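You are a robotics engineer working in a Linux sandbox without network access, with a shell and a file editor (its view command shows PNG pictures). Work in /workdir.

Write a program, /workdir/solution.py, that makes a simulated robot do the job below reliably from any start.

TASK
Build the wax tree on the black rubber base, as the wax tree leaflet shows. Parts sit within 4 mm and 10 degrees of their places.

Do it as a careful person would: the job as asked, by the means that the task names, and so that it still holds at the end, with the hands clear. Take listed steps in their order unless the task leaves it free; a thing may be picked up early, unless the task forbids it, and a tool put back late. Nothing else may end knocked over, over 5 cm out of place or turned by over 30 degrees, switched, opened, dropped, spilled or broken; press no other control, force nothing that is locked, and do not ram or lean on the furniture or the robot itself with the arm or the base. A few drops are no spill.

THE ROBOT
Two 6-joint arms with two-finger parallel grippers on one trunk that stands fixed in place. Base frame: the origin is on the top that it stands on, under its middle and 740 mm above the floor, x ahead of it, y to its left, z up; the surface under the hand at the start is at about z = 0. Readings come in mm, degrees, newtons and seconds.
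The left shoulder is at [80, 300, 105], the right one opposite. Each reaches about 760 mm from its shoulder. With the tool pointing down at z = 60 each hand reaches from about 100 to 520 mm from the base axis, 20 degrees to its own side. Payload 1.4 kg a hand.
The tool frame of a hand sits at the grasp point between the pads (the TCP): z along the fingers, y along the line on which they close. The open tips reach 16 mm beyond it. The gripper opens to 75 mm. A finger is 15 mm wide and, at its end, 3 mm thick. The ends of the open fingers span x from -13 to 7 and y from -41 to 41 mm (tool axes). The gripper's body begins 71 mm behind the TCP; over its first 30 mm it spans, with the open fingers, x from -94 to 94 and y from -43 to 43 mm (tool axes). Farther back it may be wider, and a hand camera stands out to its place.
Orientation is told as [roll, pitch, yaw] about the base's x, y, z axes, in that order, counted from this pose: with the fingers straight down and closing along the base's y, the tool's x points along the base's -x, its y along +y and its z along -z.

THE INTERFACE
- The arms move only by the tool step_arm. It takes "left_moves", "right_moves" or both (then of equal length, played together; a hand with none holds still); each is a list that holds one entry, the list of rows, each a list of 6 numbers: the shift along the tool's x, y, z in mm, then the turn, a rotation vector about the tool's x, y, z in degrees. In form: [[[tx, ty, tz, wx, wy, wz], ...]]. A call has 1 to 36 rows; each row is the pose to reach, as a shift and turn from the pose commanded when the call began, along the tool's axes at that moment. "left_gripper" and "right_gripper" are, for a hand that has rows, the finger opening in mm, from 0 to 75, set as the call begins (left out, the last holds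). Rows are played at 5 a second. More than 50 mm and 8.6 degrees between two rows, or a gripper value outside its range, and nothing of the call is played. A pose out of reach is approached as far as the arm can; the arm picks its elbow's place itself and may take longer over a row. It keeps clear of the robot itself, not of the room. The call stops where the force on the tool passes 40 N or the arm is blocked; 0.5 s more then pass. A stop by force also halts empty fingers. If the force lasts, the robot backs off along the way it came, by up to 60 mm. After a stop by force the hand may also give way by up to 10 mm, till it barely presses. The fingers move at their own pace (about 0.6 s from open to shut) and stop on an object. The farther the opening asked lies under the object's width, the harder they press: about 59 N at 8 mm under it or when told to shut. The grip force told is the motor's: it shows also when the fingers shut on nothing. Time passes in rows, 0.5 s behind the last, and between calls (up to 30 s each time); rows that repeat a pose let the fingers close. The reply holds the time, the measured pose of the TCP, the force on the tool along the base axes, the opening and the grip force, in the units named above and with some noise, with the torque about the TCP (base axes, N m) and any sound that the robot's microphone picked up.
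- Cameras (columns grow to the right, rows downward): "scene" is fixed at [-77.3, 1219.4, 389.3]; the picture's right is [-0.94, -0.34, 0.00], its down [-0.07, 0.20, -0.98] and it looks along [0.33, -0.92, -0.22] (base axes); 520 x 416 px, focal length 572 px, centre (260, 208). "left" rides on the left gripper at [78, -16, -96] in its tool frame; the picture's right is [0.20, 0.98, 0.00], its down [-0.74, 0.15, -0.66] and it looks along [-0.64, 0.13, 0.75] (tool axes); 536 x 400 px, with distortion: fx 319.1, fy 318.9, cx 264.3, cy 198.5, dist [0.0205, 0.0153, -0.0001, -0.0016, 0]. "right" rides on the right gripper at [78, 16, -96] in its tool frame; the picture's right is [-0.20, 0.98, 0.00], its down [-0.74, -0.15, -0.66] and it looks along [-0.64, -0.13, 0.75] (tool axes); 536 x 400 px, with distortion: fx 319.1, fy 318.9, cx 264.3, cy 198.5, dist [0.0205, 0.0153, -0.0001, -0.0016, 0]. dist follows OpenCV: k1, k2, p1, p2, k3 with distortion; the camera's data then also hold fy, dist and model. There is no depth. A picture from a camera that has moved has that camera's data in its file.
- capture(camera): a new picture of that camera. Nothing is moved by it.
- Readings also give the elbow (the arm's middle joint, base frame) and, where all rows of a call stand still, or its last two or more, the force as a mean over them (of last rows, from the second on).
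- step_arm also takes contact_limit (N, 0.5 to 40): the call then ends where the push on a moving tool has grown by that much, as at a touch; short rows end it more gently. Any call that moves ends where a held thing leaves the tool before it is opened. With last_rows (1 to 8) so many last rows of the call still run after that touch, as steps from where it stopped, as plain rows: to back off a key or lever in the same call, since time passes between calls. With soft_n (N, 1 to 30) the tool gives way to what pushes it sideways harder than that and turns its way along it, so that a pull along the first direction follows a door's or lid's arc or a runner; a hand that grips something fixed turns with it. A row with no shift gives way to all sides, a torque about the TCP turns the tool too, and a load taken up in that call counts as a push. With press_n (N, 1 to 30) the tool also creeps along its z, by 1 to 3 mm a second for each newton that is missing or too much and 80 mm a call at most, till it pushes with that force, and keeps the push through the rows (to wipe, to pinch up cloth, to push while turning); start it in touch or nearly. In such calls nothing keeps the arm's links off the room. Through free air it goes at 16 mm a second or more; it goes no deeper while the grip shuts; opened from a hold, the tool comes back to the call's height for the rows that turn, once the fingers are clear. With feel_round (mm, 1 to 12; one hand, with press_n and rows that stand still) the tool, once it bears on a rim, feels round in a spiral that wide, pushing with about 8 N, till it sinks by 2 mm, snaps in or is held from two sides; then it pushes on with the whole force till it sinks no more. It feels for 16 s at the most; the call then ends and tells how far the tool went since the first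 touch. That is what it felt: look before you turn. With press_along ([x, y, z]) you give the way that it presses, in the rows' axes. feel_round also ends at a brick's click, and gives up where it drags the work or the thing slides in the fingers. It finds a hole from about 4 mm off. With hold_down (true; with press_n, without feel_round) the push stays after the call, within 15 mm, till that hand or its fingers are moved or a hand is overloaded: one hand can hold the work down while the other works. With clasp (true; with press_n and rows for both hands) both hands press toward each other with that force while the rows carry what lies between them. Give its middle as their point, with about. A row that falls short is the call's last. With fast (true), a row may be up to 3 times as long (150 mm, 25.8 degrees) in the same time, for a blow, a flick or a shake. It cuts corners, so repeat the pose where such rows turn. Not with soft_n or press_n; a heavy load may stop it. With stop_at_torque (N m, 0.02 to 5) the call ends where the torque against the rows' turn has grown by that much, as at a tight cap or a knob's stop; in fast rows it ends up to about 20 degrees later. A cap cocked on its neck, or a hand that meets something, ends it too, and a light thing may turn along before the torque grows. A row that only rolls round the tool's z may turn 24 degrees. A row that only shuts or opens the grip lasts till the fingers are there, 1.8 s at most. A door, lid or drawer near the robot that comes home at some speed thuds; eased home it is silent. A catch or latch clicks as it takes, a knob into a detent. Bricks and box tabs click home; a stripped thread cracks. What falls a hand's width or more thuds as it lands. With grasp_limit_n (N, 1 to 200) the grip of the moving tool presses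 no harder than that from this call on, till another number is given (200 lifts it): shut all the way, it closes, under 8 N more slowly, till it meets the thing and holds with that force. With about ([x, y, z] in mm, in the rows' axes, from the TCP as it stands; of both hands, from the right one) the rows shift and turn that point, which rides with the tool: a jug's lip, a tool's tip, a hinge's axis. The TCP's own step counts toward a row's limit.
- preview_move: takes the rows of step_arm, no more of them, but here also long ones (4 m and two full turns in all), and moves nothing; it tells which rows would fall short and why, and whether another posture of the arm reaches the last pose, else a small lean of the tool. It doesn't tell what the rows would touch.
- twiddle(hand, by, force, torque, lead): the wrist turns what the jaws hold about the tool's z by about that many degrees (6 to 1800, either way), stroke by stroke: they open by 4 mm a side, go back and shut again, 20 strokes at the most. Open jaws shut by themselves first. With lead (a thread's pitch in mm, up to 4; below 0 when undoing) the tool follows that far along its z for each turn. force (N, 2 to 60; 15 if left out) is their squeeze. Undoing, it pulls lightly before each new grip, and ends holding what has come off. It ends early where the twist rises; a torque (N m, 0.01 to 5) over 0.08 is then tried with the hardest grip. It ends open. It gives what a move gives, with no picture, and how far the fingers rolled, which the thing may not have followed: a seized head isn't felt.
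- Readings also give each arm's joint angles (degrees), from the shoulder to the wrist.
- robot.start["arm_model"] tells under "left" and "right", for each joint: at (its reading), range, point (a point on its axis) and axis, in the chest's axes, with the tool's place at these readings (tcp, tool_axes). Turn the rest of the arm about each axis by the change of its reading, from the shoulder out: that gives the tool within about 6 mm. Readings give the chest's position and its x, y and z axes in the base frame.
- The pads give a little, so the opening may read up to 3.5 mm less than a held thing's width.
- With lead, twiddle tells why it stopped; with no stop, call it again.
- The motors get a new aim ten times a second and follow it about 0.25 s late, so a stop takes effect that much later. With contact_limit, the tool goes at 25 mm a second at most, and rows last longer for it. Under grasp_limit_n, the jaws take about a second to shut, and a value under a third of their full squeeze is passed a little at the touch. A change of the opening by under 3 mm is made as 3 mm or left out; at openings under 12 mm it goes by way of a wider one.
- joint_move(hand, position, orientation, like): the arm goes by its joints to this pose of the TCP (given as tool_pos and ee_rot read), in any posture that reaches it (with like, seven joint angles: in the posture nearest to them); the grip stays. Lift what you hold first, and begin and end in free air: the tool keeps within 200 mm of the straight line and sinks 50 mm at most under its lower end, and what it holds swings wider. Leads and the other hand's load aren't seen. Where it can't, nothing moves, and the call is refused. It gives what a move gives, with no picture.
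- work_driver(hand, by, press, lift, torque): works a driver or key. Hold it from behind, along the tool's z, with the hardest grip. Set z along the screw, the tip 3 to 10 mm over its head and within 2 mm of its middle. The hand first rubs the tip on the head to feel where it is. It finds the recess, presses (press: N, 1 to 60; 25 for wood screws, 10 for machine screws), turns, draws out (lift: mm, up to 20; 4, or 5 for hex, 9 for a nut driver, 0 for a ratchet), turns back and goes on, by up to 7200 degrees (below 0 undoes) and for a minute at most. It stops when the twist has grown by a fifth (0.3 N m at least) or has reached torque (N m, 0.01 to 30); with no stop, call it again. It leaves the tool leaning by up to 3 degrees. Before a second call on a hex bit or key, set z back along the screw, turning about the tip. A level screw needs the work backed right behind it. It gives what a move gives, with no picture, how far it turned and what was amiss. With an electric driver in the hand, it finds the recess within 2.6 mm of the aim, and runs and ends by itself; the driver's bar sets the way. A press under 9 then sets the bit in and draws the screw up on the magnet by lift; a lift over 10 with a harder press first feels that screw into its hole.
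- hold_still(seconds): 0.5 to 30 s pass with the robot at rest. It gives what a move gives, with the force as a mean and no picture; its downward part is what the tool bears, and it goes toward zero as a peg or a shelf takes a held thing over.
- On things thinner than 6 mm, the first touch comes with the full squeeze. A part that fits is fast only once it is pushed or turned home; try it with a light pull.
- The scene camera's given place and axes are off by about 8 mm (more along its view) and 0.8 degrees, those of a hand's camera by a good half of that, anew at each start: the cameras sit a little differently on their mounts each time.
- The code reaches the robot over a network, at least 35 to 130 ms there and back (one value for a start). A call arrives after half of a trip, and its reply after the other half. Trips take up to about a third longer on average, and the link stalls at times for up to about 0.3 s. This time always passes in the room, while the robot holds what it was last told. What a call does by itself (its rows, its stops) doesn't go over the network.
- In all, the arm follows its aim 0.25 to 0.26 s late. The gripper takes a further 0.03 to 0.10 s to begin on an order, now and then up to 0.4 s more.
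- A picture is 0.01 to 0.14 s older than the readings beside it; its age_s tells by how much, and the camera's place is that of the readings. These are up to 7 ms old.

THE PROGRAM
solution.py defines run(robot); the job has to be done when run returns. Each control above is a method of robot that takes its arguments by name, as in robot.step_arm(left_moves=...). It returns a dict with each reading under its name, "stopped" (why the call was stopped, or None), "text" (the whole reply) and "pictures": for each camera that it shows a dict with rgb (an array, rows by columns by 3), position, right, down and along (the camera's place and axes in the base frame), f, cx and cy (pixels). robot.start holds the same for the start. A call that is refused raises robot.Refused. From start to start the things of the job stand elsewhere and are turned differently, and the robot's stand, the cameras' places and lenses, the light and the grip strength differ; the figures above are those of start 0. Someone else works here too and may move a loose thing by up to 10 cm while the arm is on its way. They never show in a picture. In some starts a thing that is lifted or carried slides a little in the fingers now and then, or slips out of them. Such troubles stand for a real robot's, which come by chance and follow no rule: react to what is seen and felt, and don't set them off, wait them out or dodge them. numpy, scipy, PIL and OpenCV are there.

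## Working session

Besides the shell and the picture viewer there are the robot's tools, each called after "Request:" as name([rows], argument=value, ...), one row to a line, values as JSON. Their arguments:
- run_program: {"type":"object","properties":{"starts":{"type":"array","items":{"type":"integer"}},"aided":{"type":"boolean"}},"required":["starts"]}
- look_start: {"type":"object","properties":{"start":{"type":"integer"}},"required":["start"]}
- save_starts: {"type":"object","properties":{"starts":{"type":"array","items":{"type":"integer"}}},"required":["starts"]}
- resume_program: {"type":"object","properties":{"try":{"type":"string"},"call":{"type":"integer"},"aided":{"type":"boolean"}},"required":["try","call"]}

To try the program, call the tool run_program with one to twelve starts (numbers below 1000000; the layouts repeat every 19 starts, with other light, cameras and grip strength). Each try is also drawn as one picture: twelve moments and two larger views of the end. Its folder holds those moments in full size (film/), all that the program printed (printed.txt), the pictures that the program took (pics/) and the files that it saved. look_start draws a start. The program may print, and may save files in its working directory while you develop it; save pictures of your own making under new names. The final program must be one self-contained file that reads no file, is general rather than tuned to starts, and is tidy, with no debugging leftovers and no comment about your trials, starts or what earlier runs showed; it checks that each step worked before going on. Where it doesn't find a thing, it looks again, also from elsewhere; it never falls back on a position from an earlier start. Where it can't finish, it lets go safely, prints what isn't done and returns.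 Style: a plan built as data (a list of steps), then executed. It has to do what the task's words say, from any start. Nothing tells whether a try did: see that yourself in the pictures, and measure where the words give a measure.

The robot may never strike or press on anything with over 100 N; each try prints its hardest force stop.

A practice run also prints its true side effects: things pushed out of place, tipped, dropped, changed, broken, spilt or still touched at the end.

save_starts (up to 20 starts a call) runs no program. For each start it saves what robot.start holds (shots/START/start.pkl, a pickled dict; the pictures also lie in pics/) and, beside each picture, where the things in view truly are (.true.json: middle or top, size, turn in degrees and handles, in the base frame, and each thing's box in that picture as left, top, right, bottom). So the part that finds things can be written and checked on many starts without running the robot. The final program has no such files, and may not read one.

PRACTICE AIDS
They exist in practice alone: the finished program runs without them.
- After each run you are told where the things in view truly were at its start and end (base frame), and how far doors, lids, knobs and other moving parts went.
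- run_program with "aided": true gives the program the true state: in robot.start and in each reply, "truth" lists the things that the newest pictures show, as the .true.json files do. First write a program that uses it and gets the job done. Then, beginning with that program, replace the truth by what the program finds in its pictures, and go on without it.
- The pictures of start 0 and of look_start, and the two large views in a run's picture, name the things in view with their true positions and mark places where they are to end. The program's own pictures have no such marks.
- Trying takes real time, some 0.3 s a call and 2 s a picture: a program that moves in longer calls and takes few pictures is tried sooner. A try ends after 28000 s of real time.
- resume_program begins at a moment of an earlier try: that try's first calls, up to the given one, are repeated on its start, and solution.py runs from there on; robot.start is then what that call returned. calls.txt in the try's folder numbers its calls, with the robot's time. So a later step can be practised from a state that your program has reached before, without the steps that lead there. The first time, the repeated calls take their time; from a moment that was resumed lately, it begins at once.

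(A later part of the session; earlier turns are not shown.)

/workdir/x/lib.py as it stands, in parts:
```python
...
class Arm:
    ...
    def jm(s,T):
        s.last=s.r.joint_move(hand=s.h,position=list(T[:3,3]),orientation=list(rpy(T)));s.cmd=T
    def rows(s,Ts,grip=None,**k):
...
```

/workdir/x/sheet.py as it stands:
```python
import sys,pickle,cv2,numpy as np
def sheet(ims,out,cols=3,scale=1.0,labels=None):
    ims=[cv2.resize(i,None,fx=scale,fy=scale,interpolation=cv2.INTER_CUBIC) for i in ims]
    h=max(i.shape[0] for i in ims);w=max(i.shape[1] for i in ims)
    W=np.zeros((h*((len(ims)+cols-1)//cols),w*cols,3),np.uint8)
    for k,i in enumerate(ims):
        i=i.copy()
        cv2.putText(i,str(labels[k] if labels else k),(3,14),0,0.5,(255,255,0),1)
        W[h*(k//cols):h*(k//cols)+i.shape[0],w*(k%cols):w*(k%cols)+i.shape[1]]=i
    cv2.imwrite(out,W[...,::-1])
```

View /workdir/v/a.png

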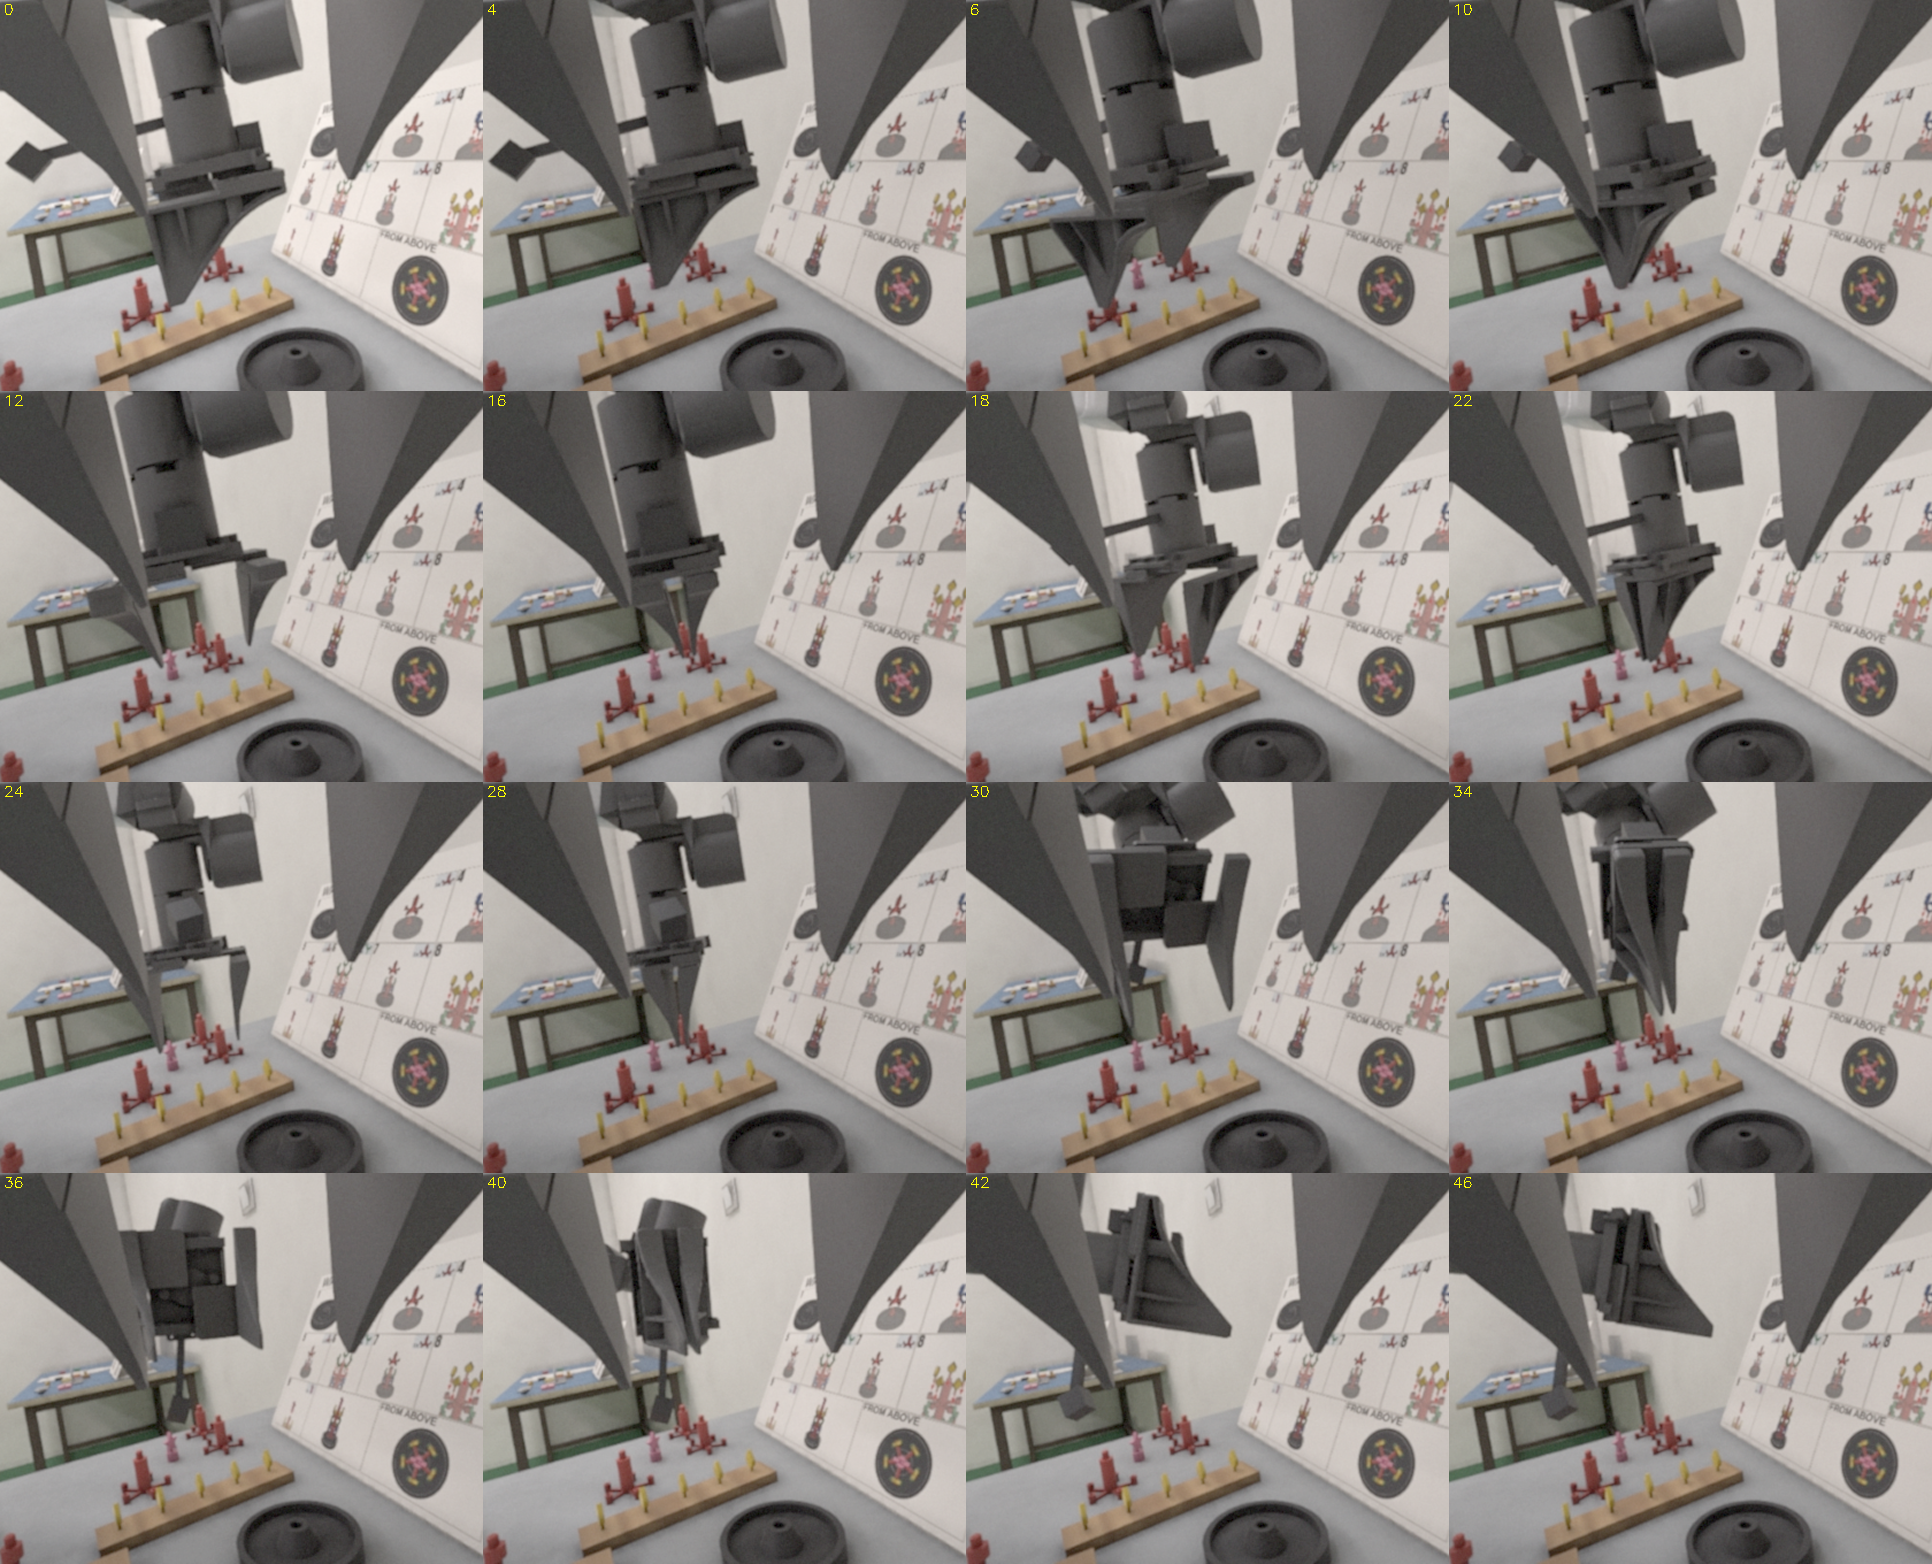

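```bash
cd /workdir; mkdir -p src; cat > src/a_geometry.py <<'E'
import itertools
from collections import namedtuple

import cv2
import numpy as np
from scipy.spatial import ConvexHull
from scipy.spatial.transform import Rotation

# ---------------------------------------------------------------- geometry (mm and degrees)

X, Y, Z = np.eye(3)
RAD = np.pi / 180
norm = np.linalg.norm


def unit(v):
    return v / np.maximum(norm(v, axis=-1, keepdims=True), 1e-9)


def wrap(angle, period=360):
    return (angle + period / 2) % period - period / 2


def heading(v):
    return np.arctan2(v[..., 1], v[..., 0]) / RAD


def shift(v):
    T = np.eye(4)
    T[:3, 3] = v
    return T


def turn(v):
    T = np.eye(4)
    T[:3, :3] = cv2.Rodrigues(np.asarray(v, float) * RAD)[0]
    return T


def motion(six):
    T = turn(six[3:])
    T[:3, 3] = six[:3]
    return T


def six_of(T):
    return np.r_[T[:3, 3], Rotation.from_matrix(T[:3, :3]).as_rotvec(degrees=True)]


def inv(T):
    return np.linalg.inv(T)


def carry(T, points):
    """Points moved by a pose, or by each pose of a stack."""
    if T.ndim == 2:
        return points @ T[:3, :3].T + T[:3, 3]
    return points @ T[:, :3, :3].transpose(0, 2, 1) + T[:, None, :3, 3]


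def adjoint(T):
    """Takes a small motion told in the frame T into the frame that T is told in."""
    R, (x, y, z) = T[:3, :3], T[:3, 3]
    A = np.zeros((6, 6))
    A[:3, :3] = A[3:, 3:] = R
    A[:3, 3:] = np.array([[0, -z, y], [z, 0, -x], [-y, x, 0]]) @ R * RAD
    return A


def lean(T):
    """Angle between a pose's z and the z of its frame."""
    return np.arccos(np.clip(T[2, 2], -1, 1)) / RAD
E
cat > x/eng.py <<'E'
exec(open('/workdir/src/a_geometry.py').read())
import pickle
np.set_printoptions(precision=2,suppress=True,linewidth=200)
class Shape:
    def __init__(self, pieces):
        self.pieces=[np.asarray(p,float) for p in pieces]
        self.points=np.vstack(self.pieces)
        planes,ends,sides,first=[],[],[],0
        for p in self.pieces:
            hull=ConvexHull(p)
            face=np.repeat(np.arange(len(hull.simplices)),3);other=hull.neighbors.ravel()
            pair=hull.simplices[:,[[1,2],[0,2],[0,1]]].reshape(-1,2)
            n=hull.equations[:,:3]
            keep=(face<other)&((n[face]*n[other]).sum(1)<1-1e-7)
            ends.append(pair[keep]+first);sides.append(np.stack([n[face[keep]],n[other[keep]]],1))
            planes.append(np.unique(hull.equations.round(5),axis=0));first+=len(p)
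        self.ends,self.sides=np.vstack(ends),np.vstack(sides)
        self.planes=np.vstack(planes).astype(np.float32);self.starts=np.cumsum([0]+[len(p) for p in planes[:-1]])
        self.middle=(self.points.min(0)+self.points.max(0))/2;self.radius=norm(self.points-self.middle,axis=1).max()
    def hit(self,eye,rays):
        out=np.full(len(rays),np.inf)
        to=self.middle-eye
        near=to@to-(rays@to)**2<self.radius**2
        if near.any():
            rate=self.planes[:,:3]@rays[near].T.astype(np.float32)
            rate[rate==0]=1e-9
            t=-(self.planes@np.r_[eye,1]).astype(np.float32)[:,None]/rate
            enter=np.maximum.reduceat(np.where(rate<0,t,0),self.starts)
            leave=np.minimum.reduceat(np.where(rate>0,t,np.inf),self.starts)
            out[near]=np.where(enter<leave,enter,np.inf).min(0)
        return out
    def outline(self,eye,step):
        a,b=self.points[self.ends[:,0]],self.points[self.ends[:,1]]
        facing=(self.sides*(a-eye)[:,None]).sum(2)
        on=np.flatnonzero(facing[:,0]*facing[:,1]<0)
        a,b=a[on],b[on]
        across=np.cross(unit(a-eye),unit(b-eye));length=norm(across,axis=1)
        outward=unit(across)*np.sign((across*self.sides[on].sum(1)).sum(1))[:,None]
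        total=np.cumsum(length);s=np.arange(step/2,total[-1],step);i=np.searchsorted(total,s)
        f=((total[i]-s)/length[i])[:,None]
        return a[i]*f+b[i]*(1-f),outward[i],self.ends[on][i],f
def lathe(profile,sides=20):
    a=np.arange(sides)*2*np.pi/sides;k=1+(np.pi/sides)**2/6
    return np.array([[k*r*np.cos(t),k*r*np.sin(t),z] for r,z in profile for t in a])
def slab(poly,half):
    return np.array([[x,y,z] for x,z in poly for y in(-half,half)])
def bevel(outer,inner,half,b):
    return np.vstack([slab(outer,half-b),slab(inner,half)])
def wheel(p):
    P=[lathe([(p['r'],0),(p['r'],p['h'])],28),lathe([(p['pr'],p['h']-1),(p['pr'],p['H']-p['ch']),(p['pr']-p['cr'],p['H'])])]
    for k in range(5):
        T=turn([0,0,-90+72*k])
        P.append(carry(T@shift([p['R'],0,0]),lathe([(p['c'],p['c0']),(p['c'],p['c1'])],16)))
        P.append(carry(T@shift([0,0,p['s0']])@turn([0,90-p['sa'],0]),lathe([(p['s'],7),(p['s'],28)],12)))
    return P
def button(p):
    return [lathe([(p['lr']-p['lc'],0),(p['lr'],p['lh']),(p['lr'],p['z0']+1)]),lathe([(p['r'],p['z0']),(p['r1'],p['z1'])],28),lathe([(p['pr'],p['z1']-1),(p['pr'],p['H']-p['ch']),(p['pr']-p['cr'],p['H'])])]
def base(p):
    return [lathe([(p['r0'],0),(p['r'],p['h'])],64),lathe([(14,p['h']),(9,26)])]
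def stem(p,top): return lathe([(p['s']-p['sc'],0),(p['s'],p['sh']),(p['s'],top)],12)
def band(outer,inner,half,b):
    outer,inner=np.array(outer),np.array(inner);d=unit(outer-inner)*b
    return [bevel(np.r_[outer[i:i+2],inner[i:i+2]],np.r_[(outer-d)[i:i+2],(inner+d)[i:i+2]],half,b) for i in range(len(outer)-1)]
def arc(r,z,a): return np.c_[r*np.sin(a*RAD),z-r*np.cos(a*RAD)]
def ring(p):
    a=np.linspace(0,360,21);b=p['hb']
    box=lambda e:[(s*(p['hw']-e),z) for s in(-1,1) for z in(p['h0']+e,p['H']-e)]
    return [stem(p,p['z']-p['ro']+1),bevel(box(0),box(b),p['ht'],b)]+band(arc(p['ro'],p['z'],a),arc(p['ri'],p['z'],a),p['t'],p['b'])
def crescent(p):
    a=np.linspace(-1,1,13)
    return [stem(p,p['z']-p['ro']+1)]+band(arc(p['ro'],p['z'],a*p['ao']),arc(p['ri'],p['zi'],a*p['ai']),p['t'],p['b'])
def drop(p):
    h=[(p['x1'],p['z1']),(p['x2'],p['z2']),(p['x3'],p['z3'])]
    poly=np.array([(0,p['z0'])]+h+[(0,p['H'])]+[(-x,z) for x,z in h])
    return [stem(p,p['z0']+2),bevel(poly,poly-unit(poly-[0,24])*p['b'],p['t'],p['b'])]
def star(p):
    P=[lathe([(p['r'],0),(p['r'],p['h'])],28),lathe([(p['n'],p['h']-1),(p['n'],p['z'])],12)]
    for k in range(5):
        a=180+72*k
        P.append(slab(np.r_[arc(p['ro'],p['z'],np.array([a])),arc(p['ri'],p['z'],np.array([a-36,a+36,a+180]))],p['t']))
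    return P
BUILD=dict(wheel=wheel,button=button,base=base,ring=ring,crescent=crescent,drop=drop,star=star)
PAR=dict(wheel=dict(r=8.5,h=48,pr=4.5,H=57,ch=1,cr=1,R=31,c=4.6,c0=1.5,c1=13.5,s0=3,sa=5,s=2.3),
 button=dict(lr=4.5,lc=1,lh=1,z0=18,z1=32,r=9.5,r1=9.5,pr=4.5,H=41,ch=1,cr=1),base=dict(r0=55,r=55,h=16),
 ring=dict(s=2,sc=.6,sh=.6,z=25.5,ro=10.5,ri=8.5,t=2.5,b=.4,hw=5.5,h0=34.5,H=38,ht=4,hb=.5),
 crescent=dict(s=2,sc=.6,sh=.6,z=25.5,ro=11,ri=7.5,zi=26.5,ao=112,ai=110,t=3,b=.4),
 drop=dict(s=2,sc=.6,sh=.6,z0=14,x1=5.5,z1=16.5,x2=8.5,z2=23,x3=6.5,z3=29,H=37,t=3,b=.6),
 star=dict(r=8.5,h=18,n=2.5,z=34,ro=14.5,ri=6.5,t=3))
COL=dict(wheel='red',button='red',base='black',ring='blue',crescent='green',drop='yellow',star='pink')
class Picture:
    def __init__(s,p):
        s.rgb=p['rgb'].astype(np.float32);s.f=np.array([p['f'],p.get('fy',p['f'])]);s.c=np.array([p['cx'],p['cy']]);s.dist=np.array(p.get('dist',np.zeros(5)),float)
        s.told=shift(p['position']);u,_,vt=np.linalg.svd(np.c_[p['right'],p['down'],p['along']]);s.told[:3,:3]=u@vt
        h,sat,v=cv2.split(cv2.cvtColor(cv2.GaussianBlur(s.rgb,(0,0),0.7),cv2.COLOR_RGB2HSV))
        hue=lambda m,w:np.abs(wrap(h-m))<w
        ch=sat*v
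        s.mask={k:m.astype(np.float32) for k,m in dict(red=hue(0,12)&(sat>.48)&(ch>18),pink=hue(333,14)&(sat>.3)&(ch>18),yellow=hue(50,10)&(sat>.5)&(ch>18),green=hue(125,30)&(sat>.33)&(ch>14),blue=hue(220,18)&(sat>.42)&(ch>18),black=(v<52)&(ch<14)).items()}
    def pixels(s,P):
        x,y=P[...,0]/P[...,2],P[...,1]/P[...,2];r=x*x+y*y;k1,k2,p1,p2,k3=s.dist
        g=1+r*(k1+r*(k2+r*k3))
        return np.stack([x*g+2*p1*x*y+p2*(r+2*x*x),y*g+2*p2*x*y+p1*(r+2*y*y)],-1)*s.f+s.c
    def along(s,img,uv,n,t):
        m=(uv[:,None]+n[:,None]*t[:,None]).astype(np.float32)
        return cv2.remap(img,m,None,cv2.INTER_LINEAR,borderMode=cv2.BORDER_REPLICATE)
    def edges(s,col,uv,n,reach):
        t=np.arange(-reach-1.5,reach+2)
        m=s.along(s.mask[col],uv,n,t)>.5
        step=m[:,:-1]&~m[:,1:];mid=t[:-1]+.5
        off=mid[np.argmin(np.where(step,np.abs(mid),1e3),1)];found=step.any(1)
        t=np.arange(-2.5,2.6,.5)
        for _ in range(2):
            p=s.along(s.rgb,uv+n*off[:,None],n,t)
            if col!='black':p=p-p.mean(2,keepdims=True)*LUM
            d=p[:,0]-p[:,-1]
            g=np.maximum(((p[:,:-2]-p[:,2:])*unit(d)[:,None]).sum(2),0)**3+1e-6
            off=off+g@t[1:-1]/g.sum(1)
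        return off,found&(norm(d,axis=1)>12)
LUM=0.8
def contour(pic,C,things,i,step=2.,clear=2.5):
    """things: list of (kind,shape,T)"""
    k,sh,T=things[i];M=inv(C)@T;eye=inv(M)[:3,3]
    c=carry(M,sh.middle)
    if c[2]<40 or np.abs(c[0]).max()>0.85*c[2]+sh.radius or abs(c[1])>.65*c[2]+sh.radius: return None
    P,N,E,F=sh.outline(eye,step/pic.f[0])
    Pc=carry(M,P);uv=pic.pixels(Pc)
    ok=(Pc[:,2]>20)&(uv>4).all(1)&(uv<[531,395]).all(1)
    if k in('ring','crescent','drop') and T[2,3]<8: ok&=P[:,2]>11
    P,N,E,F,Pc,uv=[a[ok] for a in(P,N,E,F,Pc,uv)]
    if len(P)==0:return None
    Nc=N@M[:3,:3].T;d=norm(Pc,axis=1);ray=Pc/d[:,None]
    rays=unit(np.vstack([ray+Nc*e/pic.f[0] for e in(.3,clear,-2)]))
    ok=np.ones(len(P),bool)
    for j,(k2,s2,T2) in enumerate(things):
        W=inv(T2)@C;h=s2.hit(W[:3,3],rays@W[:3,:3].T).reshape(3,-1)
        if COL.get(k2,'black')==COL.get(k,'black'): ok&=np.isinf(h[:2]).all(0)
        if j!=i: ok&=(h>d).all(0)
    n=unit(pic.pixels(Pc+Nc*.1)-uv)
    if ok.sum()<8:return None
    return [a[ok] for a in(P,n,uv,E,F)]
def jac(pic,Pc,n):
    g=np.c_[n*pic.f,-(n*pic.f*Pc[:,:2]).sum(1)/Pc[:,2]]/Pc[:,2:]
    return g
def paint(pic,C,sh,T,img):
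    M=inv(C)@T
    for p in sh.pieces:
        Pc=carry(M,p)
        if Pc[:,2].min()>15 and np.abs(Pc[:,:2]/Pc[:,2:]).max()<2: cv2.fillConvexPoly(img,cv2.convexHull((pic.pixels(Pc)*8).astype(np.int32)),1,shift=3)
def overlay(pic,C,things,sc=2):
    im=cv2.resize(pic.rgb.astype(np.uint8),None,fx=sc,fy=sc,interpolation=cv2.INTER_CUBIC)
    for i in range(len(things)):
        c=contour(pic,C,things,i,1.,1)
        if c:
            for u in((c[2]+.5)*sc).astype(int): im[u[1],u[0]]=(0,255,255)
    return im
E
cat > x/init.py <<'E'
from eng import *
from sheet import sheet
import sys
SH={k:Shape(BUILD[k](PAR[k])) for k in PAR}
def mk(k,x,y,yaw,z=0): return [k,SH[k],shift([x,y,z])@turn([0,0,yaw])]
th=[mk('base',385,41,0),mk('button',147,178,0),mk('star',337,363,0)]
for x,y,a in[(281,267,-57),(416,433,-86),(419,335,-81)]:
    t=mk('wheel',x,y,a);t[2]=t[2]@shift([0,2.96,0]);th.append(t)
for i in range(5):
    th+=[mk('ring',292.3+45.75*i,-172.2-4.55*i,-95.7,5),mk('crescent',297.3+45.75*i,-122.4-4.6*i,-95.7,5),mk('drop',244+45.93*i,166.2+2.55*i,-86.8,5)]
L=pickle.load(open('../runs/005_start19/log.pkl','rb'))+pickle.load(open('../runs/006_start19/log.pkl','rb'))
n1=len(L)
for i,l in enumerate(L): l['run']=19;l['skip']=[0] if i>=n1-10 else []
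L2=pickle.load(open('../runs/005_start0/log.pkl','rb'))
for l in L2: l['run']=0;l['skip']=[] if any(t['centre'][:2]==[419,335] for t in l['truth']) else [5]
L+=L2
def fmask(run,h):
    m=np.percentile([l['pic']['rgb'].max(2) for l in L if l['run']==run and l['h']==h][::2],75,axis=0)
    return cv2.dilate((m<0.62*np.median(m[:100])).astype(np.uint8),np.ones((15,15)))
FM={(r,h):fmask(r,h) for r in(0,19) for h in('left','right')}
ims=[];corr={}
for vi,l in enumerate(L):
    pic=Picture(l['pic']);key=(l['run'],l['h']);C=pic.told@corr.get(key,np.eye(4));fm=FM[key]
    use=[i for i in range(len(th)) if i not in l['skip']]
    sc=0
    for col in set(COL.values()):
        img=np.zeros((400,536),np.float32)
        for i in use:
            if COL[th[i][0]]==col and col!='pink': paint(pic,C,th[i][1],th[i][2],img)
        sc=sc+cv2.matchTemplate(np.pad((pic.mask[col]-.4)*(1-fm),50),img,cv2.TM_CCORR)*(.3 if col=='black' else 1)
    dv,du=np.array(np.unravel_index(sc.argmax(),sc.shape))-50
    C=C@turn([dv/319/RAD*.9,-du/319/RAD*.9,0])
    for reach in(14,10,6,4,3,2):
        A=np.diag([1/100]*3+[1/9]*3);g=np.zeros(6);tot=0;inl=0
        for i in use:
            if i==2: continue
            c=contour(pic,C,th,i,3.)
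            if not c: continue
            P,n,uv,_,_=c;off,ok=pic.edges(COL[th[i][0]],uv,n,reach);vis=fm[uv[:,1].astype(int),uv[:,0].astype(int)]==0;ok&=vis
            Pc=carry(inv(C)@th[i][2],P);G=jac(pic,Pc,n);J=-np.c_[G,np.cross(Pc,G)*RAD]
            w=ok/(1+(off/(reach/3))**2);A+=J.T@(J*w[:,None]);g+=J.T@(w*off);tot+=vis.sum();inl+=(ok&(abs(off)<1.5)).sum()
        C=C@motion(np.linalg.solve(A,g))
    l['C']=C;l['q']=inl/max(tot,1)
    if l['q']>.7: corr[key]=inv(pic.told)@C
    if vi%12==0 or l['q']<.6: print(vi,key,du,dv,tot,round(l['q'],2),six_of(inv(pic.told)@C))
    if vi in(17,21,37,65,103,119): ims.append(overlay(pic,C,th)[:560][::-1,::-1])
sheet(ims,'../v/a.png',2,0.9)
pickle.dump((L,[(t[0],t[2]) for t in th],FM),open('init.pkl','wb'))
E
cd x; export OMP_NUM_THREADS=1 OPENBLAS_NUM_THREADS=1; time python3 init.py
```

```text
0 (19, 'left') -5 -6 358 0.84 [-8.27 -4.62  4.42 -3.17  4.25 -2.77]
12 (19, 'left') 6 -1 203 0.86 [-5.47 -0.11  9.3  -2.08  2.34 -5.  ]
24 (19, 'left') -2 -11 350 0.92 [-9.96 -2.75  3.6  -2.32  3.05 -3.73]
36 (19, 'left') -8 10 270 0.91 [-14.68   2.11   6.53  -0.15   5.73  -2.22]
48 (19, 'left') 0 -1 346 0.9 [-9.14 -4.04  5.7  -3.13  4.5  -2.88]
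60 (19, 'left') 0 0 366 0.91 [-10.09  -3.65   5.07  -3.     4.6   -2.95]
72 (19, 'right') 2 -3 307 0.97 [-0.26 -7.41  0.73 -0.54  0.86 -1.52]
84 (19, 'right') -4 1 569 0.84 [-1.21 -6.36 -0.99 -0.04  1.6  -0.39]
93 (19, 'right') -4 -1 348 0.51 [ 1.39 -2.29 -3.41  1.32  0.92 -1.  ]
96 (19, 'right') -4 -3 303 0.72 [ -4.53 -10.01  -1.15   0.18   1.57  -0.44]
98 (19, 'right') -7 -6 281 0.58 [-4.76 -2.77  1.57  0.78  2.31  1.14]
108 (19, 'left') 3 1 264 0.8 [-8.82  0.54  7.3  -2.16  3.52 -5.68]
115 (19, 'left') 1 1 226 0.54 [ 5.06 -1.17 11.27 -3.92  1.39 -9.24]
116 (19, 'left') 1 -3 176 0.46 [13.59 -8.25 19.61 -5.42  0.59 -6.45]
120 (19, 'right') -3 0 487 0.82 [-1.51 -5.86 -1.3   0.54  1.4  -1.3 ]
132 (0, 'left') -17 2 256 0.93 [-8.27  1.04 -3.83 -2.51  3.26 -3.03]
144 (0, 'left') 7 5 402 0.91 [-10.56   7.83  -9.95   0.22   3.61  -1.71]
156 (0, 'left') 4 6 327 0.9 [-11.15   3.44  -6.59  -1.1    1.81  -5.5 ]
168 (0, 'left') -4 0 131 0.92 [-10.15   1.91  -3.1   -2.46   3.86  -3.15]
180 (0, 'left') -1 0 141 0.92 [-11.48   1.08  -2.75  -2.62   3.67  -2.97]
192 (0, 'right') -4 4 542 0.94 [-2.98  0.01  6.5   0.47  1.79 -0.82]
204 (0, 'right') 2 -2 570 0.9 [-3.49  0.4   6.2   0.65  1.79 -0.96]
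216 (0, 'right') -3 -2 314 0.85 [-7.25  2.27  5.02  0.96  2.57 -0.83]
real	0m45.784s
user	0m44.916s
sys	0m0.862s
```

View /workdir/v/a.png

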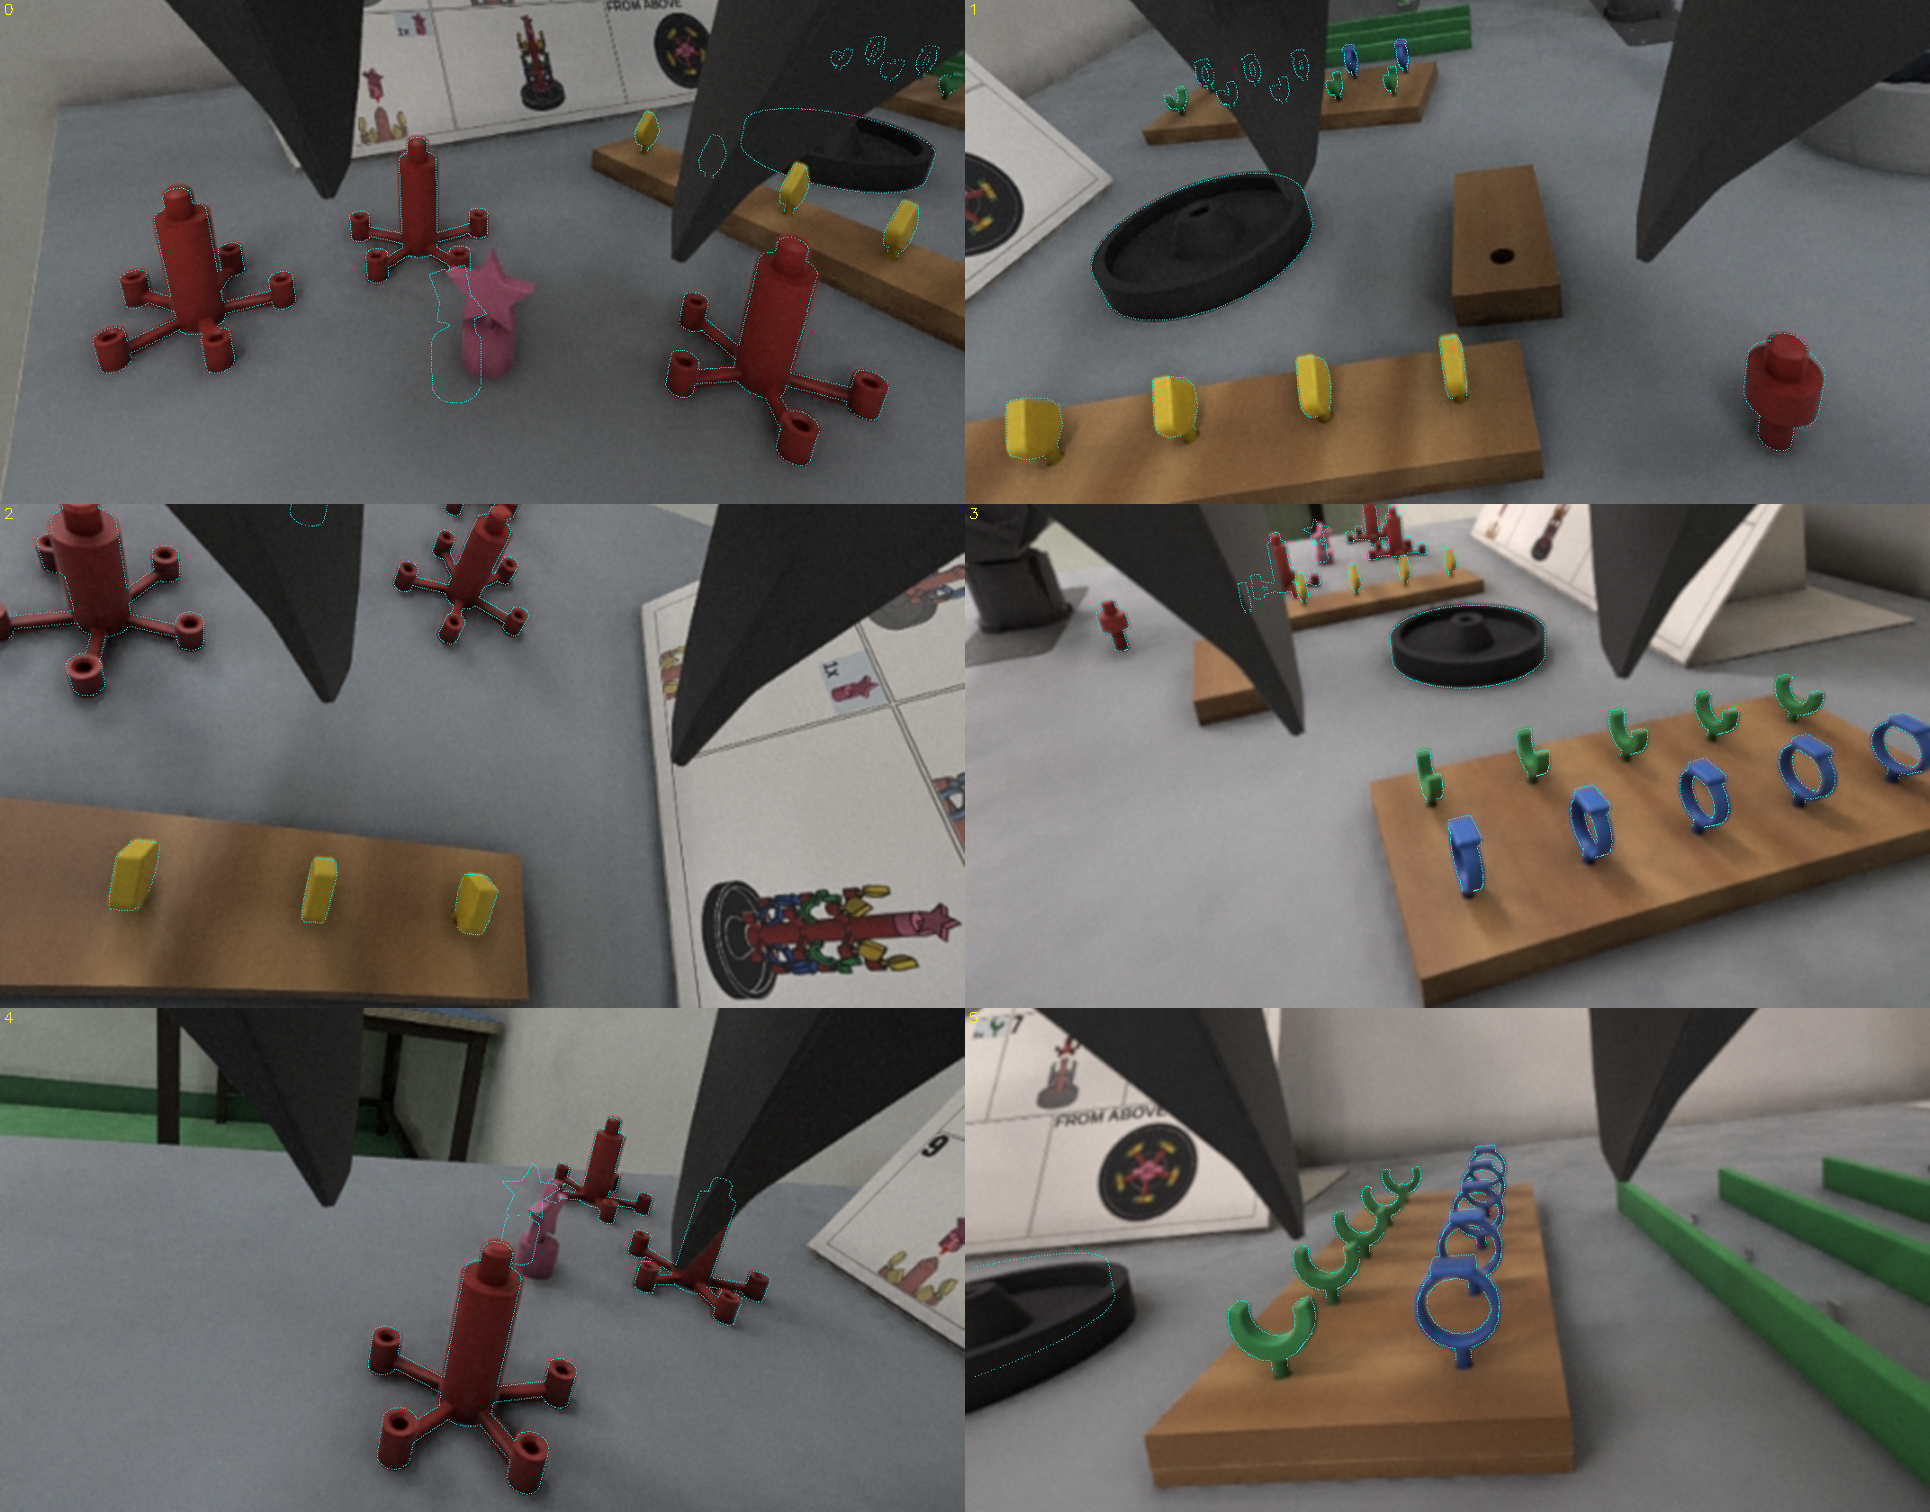

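```bash
cd /workdir/x; cat > ba.py <<'E'
from eng import *
from sheet import sheet
import sys,copy
L,th0,FM=pickle.load(open('init.pkl','rb'))
pics=[Picture(l['pic']) for l in L[:0]]
def getpic(l):
    p=Picture(l['pic']);k=INT[(l['run'],l['h'])];p.f=p.f+k[0]+np.array([0,k[1]]);p.c=p.c+k[2:4];p.dist=p.dist+[k[4]/100,0,0,0,0];return p
INT={k:np.zeros(7) for k in FM}
kinds=[t[0] for t in th0];TT=[t[1] for t in th0]
# star
A=np.zeros((3,3));b=np.zeros(3)
for l in L[15:20]:
    p=getpic(l);m=p.mask['pink'];n,lab,st,ce=cv2.connectedComponentsWithStats(m.astype(np.uint8));c=ce[1+st[1:,4].argmax()]
    d=l['C'][:3,:3]@unit(np.r_[(c-p.c)/p.f,1]);Q=np.eye(3)-np.outer(d,d);A+=Q;b+=Q@l['C'][:3,3]
s=np.linalg.solve(A,b);print(s);sh=Shape(star(PAR['star']));best=[]
for a in range(0,180,10):
    T=shift([s[0],s[1],0])@turn([0,0,a]);sc=0
    for l in L[15:20]:
        p=getpic(l);img=np.zeros((400,536),np.float32);paint(p,l['C'],sh,T,img);sc+=(img*(p.mask['pink']-.5)).sum()
    best.append((sc,a))
TT[2]=shift([s[0],s[1],0])@turn([0,0,max(best)[1]]);T0=[t.copy() for t in TT];P0=copy.deepcopy(PAR)
for l in L[115:117]: l['skip']=[0]
V=[l for l in L if l['q']>.4]
idx={};n=0
def add(k,m):
    global n;idx[k]=np.arange(n,n+m);n+=m
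for i in range(len(V)):add(('v',i),6)
for i in range(len(TT)):add(('t',i),6)
for k in PAR:add(k,len(PAR[k]))
for k in INT:add(k,7)
for it,reach in enumerate((5,3,3,2,2,2)):
    SH={k:Shape(BUILD[k](PAR[k])) for k in PAR}
    D={k:np.stack([(np.vstack(BUILD[k]({**PAR[k],a:PAR[k][a]+.01}))-SH[k].points)/.01 for a in PAR[k]],2) for k in PAR}
    th=[(k,SH[k],T) for k,T in zip(kinds,TT)]
    A=np.zeros((n,n));g=np.zeros(n);res={k:[] for k in PAR}
    def prior(ix,e,s):
        A[ix,ix]+=1/np.array(s)**2;g[ix]+=e/np.array(s)**2
    for vi,l in enumerate(V):
        pic=getpic(l);key=(l['run'],l['h']);fm=FM[key];C=l['C'];l['info']=np.zeros((6,6))
        prior(idx['v',vi],np.zeros(6),[3]*3+[1]*3)
        for i,k in enumerate(kinds):
            if i in l['skip']:continue
            c=contour(pic,C,th,i,2.)
            if not c:continue
            P,nn,uv,E,F=c;off,ok=pic.edges(COL[k],uv,nn,reach);ok&=fm[uv[:,1].astype(int),uv[:,0].astype(int)]==0
            blk=float(k=='base');off=off-INT[key][5+int(blk)]
            M=inv(C)@TT[i];Pc=carry(M,P);G=jac(pic,Pc,nn);Gb=G@M[:3,:3];xy=Pc[:,:2]/Pc[:,2:]
            dP=D[k][E[:,0]]*F[:,:,None]+D[k][E[:,1]]*(1-F[:,:,None])
            J=np.c_[-G,-np.cross(Pc,G)*RAD,Gb,np.cross(P,Gb)*RAD,(Gb[:,:,None]*dP).sum(1),(nn*xy).sum(1),nn[:,1]*xy[:,1],nn,(nn*xy).sum(1)*(xy**2).sum(1)*3.19,np.full(len(P),1-blk),np.full(len(P),blk)]
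            w=ok/(1+(off/(reach/5))**2)/.6**2*(0.3 if l['tag'] and isinstance(l['tag'],str) else 1)*(Pc[:,2]<420)
            ix=np.r_[idx['v',vi],idx['t',i],idx[k],idx[key]]
            H=J.T@(J*w[:,None]);A[np.ix_(ix,ix)]+=H;g[ix]+=J.T@(w*off);res[k]+=list(off[ok]);l['info']+=H[:6,:6]
    for i,k in enumerate(kinds):
        tl=1.5 if k in('ring','drop','crescent') else .02
        prior(idx['t',i],six_of(inv(TT[i])@T0[i]),[.3 if k!='star' else 5]*2+[.02,tl,tl,5])
    for k in PAR: prior(idx[k],np.array([P0[k][a]-PAR[k][a] for a in PAR[k]]),[5 if a in('ao','ai','sa') else .3 if a in('b','hb','H') else 1.5 for a in PAR[k]])
    for k in INT: prior(idx[k],-INT[k],[3,1,3,3,1,1,1])
    d=np.linalg.solve(A,g)
    for vi,l in enumerate(V):l['C']=l['C']@motion(d[idx['v',vi]])
    for i in range(len(TT)):TT[i]=TT[i]@motion(d[idx['t',i]])
    for k in PAR:
        for a,e in zip(PAR[k],d[idx[k]]):PAR[k][a]=max(PAR[k][a]+e,.05)
    for k in INT:INT[k]+=d[idx[k]]
    print(it,{k:round(1.48*np.median(np.abs(v)),3) for k,v in res.items()},flush=True)
sd=np.sqrt(np.diag(np.linalg.inv(A)))
for k in PAR:print(k,' '.join('%s=%.2f(%.2f)'%(a,v,s) for (a,v),s in zip(PAR[k].items(),sd[idx[k]])))
for k in INT:print(k,INT[k],sd[idx[k]])
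for k,T in zip(kinds,TT):print(k,T[:3,3],T[:2,2]/RAD,heading(T[:2,0]))
pickle.dump((V,list(zip(kinds,TT)),PAR,INT),open('ba.pkl','wb'))
E
export OMP_NUM_THREADS=1 OPENBLAS_NUM_THREADS=1; time python3 ba.py
```

```text
[340.54 346.95  18.88]
0 {'wheel': np.float64(0.758), 'button': np.float64(0.829), 'base': np.float64(0.428), 'ring': np.float64(0.786), 'crescent': np.float64(0.494), 'drop': np.float64(0.484), 'star': np.float64(1.649)}
1 {'wheel': np.float64(0.282), 'button': np.float64(0.277), 'base': np.float64(0.205), 'ring': np.float64(0.249), 'crescent': np.float64(0.249), 'drop': np.float64(0.299), 'star': np.float64(0.423)}
2 {'wheel': np.float64(0.224), 'button': np.float64(0.208), 'base': np.float64(0.171), 'ring': np.float64(0.233), 'crescent': np.float64(0.234), 'drop': np.float64(0.263), 'star': np.float64(0.275)}
3 {'wheel': np.float64(0.212), 'button': np.float64(0.2), 'base': np.float64(0.155), 'ring': np.float64(0.23), 'crescent': np.float64(0.232), 'drop': np.float64(0.245), 'star': np.float64(0.255)}
4 {'wheel': np.float64(0.207), 'button': np.float64(0.201), 'base': np.float64(0.147), 'ring': np.float64(0.227), 'crescent': np.float64(0.228), 'drop': np.float64(0.236), 'star': np.float64(0.241)}
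5 {'wheel': np.float64(0.206), 'button': np.float64(0.201), 'base': np.float64(0.142), 'ring': np.float64(0.225), 'crescent': np.float64(0.229), 'drop': np.float64(0.229), 'star': np.float64(0.239)}
wheel r=9.43(0.01) h=46.04(0.04) pr=4.95(0.02) H=57.10(0.07) ch=1.70(0.07) cr=1.50(0.08) R=30.97(0.01) c=4.93(0.01) c0=0.05(0.03) c1=12.37(0.03) s0=2.93(0.05) sa=0.05(0.12) s=2.72(0.01)
button lr=4.87(0.04) lc=1.73(0.50) lh=1.05(0.15) z0=17.86(0.13) z1=30.15(0.13) r=9.35(0.05) r1=9.44(0.05) pr=4.97(0.05) H=40.98(0.16) ch=1.74(0.23) cr=1.30(0.17)
base r0=55.25(0.04) r=55.24(0.04) h=18.02(0.06)
ring s=2.14(0.03) sc=0.60(1.50) sh=0.05(1.23) z=25.84(0.10) ro=11.05(0.01) ri=8.73(0.02) t=3.02(0.01) b=0.69(0.02) hw=5.56(0.01) h0=34.94(0.10) H=37.56(0.10) ht=4.18(0.02) hb=0.41(0.03)
crescent s=2.13(0.03) sc=0.60(1.50) sh=0.05(1.21) z=26.20(0.08) ro=11.51(0.01) ri=7.49(0.02) zi=27.56(0.09) ao=110.89(0.18) ai=102.54(0.23) t=2.91(0.01) b=0.31(0.02)
drop s=2.02(0.03) sc=0.60(1.50) sh=0.57(1.24) z0=14.17(0.08) x1=6.79(0.04) z1=18.40(0.07) x2=8.60(0.02) z2=24.52(0.08) x3=7.15(0.07) z3=27.83(0.12) H=37.74(0.05) t=2.93(0.01) b=0.50(0.03)
star r=9.49(0.02) h=15.22(0.07) n=3.98(0.07) z=30.11(0.04) ro=16.59(0.03) ri=7.51(0.05) t=2.90(0.01)
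(0, 'left') [ 0.04  0.05 -0.18 -0.32 -0.02 -0.15 -0.32] [0.23 0.15 0.12 0.28 0.05 0.01 0.05]
(0, 'right') [-0.06 -0.35 -0.15 -0.51  0.07 -0.2  -0.45] [0.22 0.2  0.11 0.34 0.04 0.01 0.05]
(19, 'left') [ 0.07 -0.08 -0.31 -0.19 -0.04 -0.19 -0.41] [0.16 0.12 0.08 0.2  0.03 0.01 0.05]
(19, 'right') [ 0.2  -0.18 -0.25 -0.5   0.05 -0.26 -0.62] [0.21 0.2  0.1  0.33 0.04 0.01 0.05]
base [385.41  40.94  -0.  ] [-0.03  0.02] -0.9136071005818445
button [147.61 178.34  -0.  ] [0. 0.] 0.8306536792064537
star [340.15 347.97  -0.01] [-0.01  0.01] 39.50888459078497
wheel [283.6  268.14   0.01] [ 0.   -0.01] -56.778217753802366
wheel [419.05 433.35  -0.  ] [0. 0.] -86.16121393911621
wheel [421.82 335.83   0.01] [0.01 0.  ] -81.417711698348
ring [ 292.19 -172.2     4.98] [0.37 0.02] -95.70800625332316
crescent [ 297.31 -122.52    5.01] [0.15 0.22] -95.76572343134451
drop [243.9  165.75   4.99] [ 0.09 -0.12] -86.47982446392908
ring [ 337.87 -176.83    5.01] [0.49 0.15] -95.70467221646857
crescent [ 343.02 -127.04    5.01] [0.28 0.11] -95.7710314620417
drop [289.77 168.57   5.  ] [ 0.17 -0.19] -86.73273426661018
ring [ 383.69 -181.29    5.  ] [ 0.45 -0.07] -95.70377671819047
crescent [ 388.92 -131.49    5.  ] [ 0.11 -0.11] -95.59284961381336
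drop [335.74 171.27   5.01] [ 0.03 -0.06] -86.82494475872707
ring [ 429.44 -185.88    5.01] [ 0.53 -0.03] -95.75265558836101
crescent [ 434.74 -136.12    5.  ] [-0.    0.04] -95.72839026708463
drop [381.58 173.94   5.  ] [0.18 0.15] -86.57997042056839
ring [ 475.18 -190.45    5.  ] [0.58 0.02] -95.67110899491901
crescent [ 480.28 -140.66    4.99] [ 0.53 -0.03] -95.64360357639495
drop [427.53 176.65   5.  ] [0.22 0.18] -86.66958123758273
real	1m14.217s
user	1m13.290s
sys	0m1.361s
```

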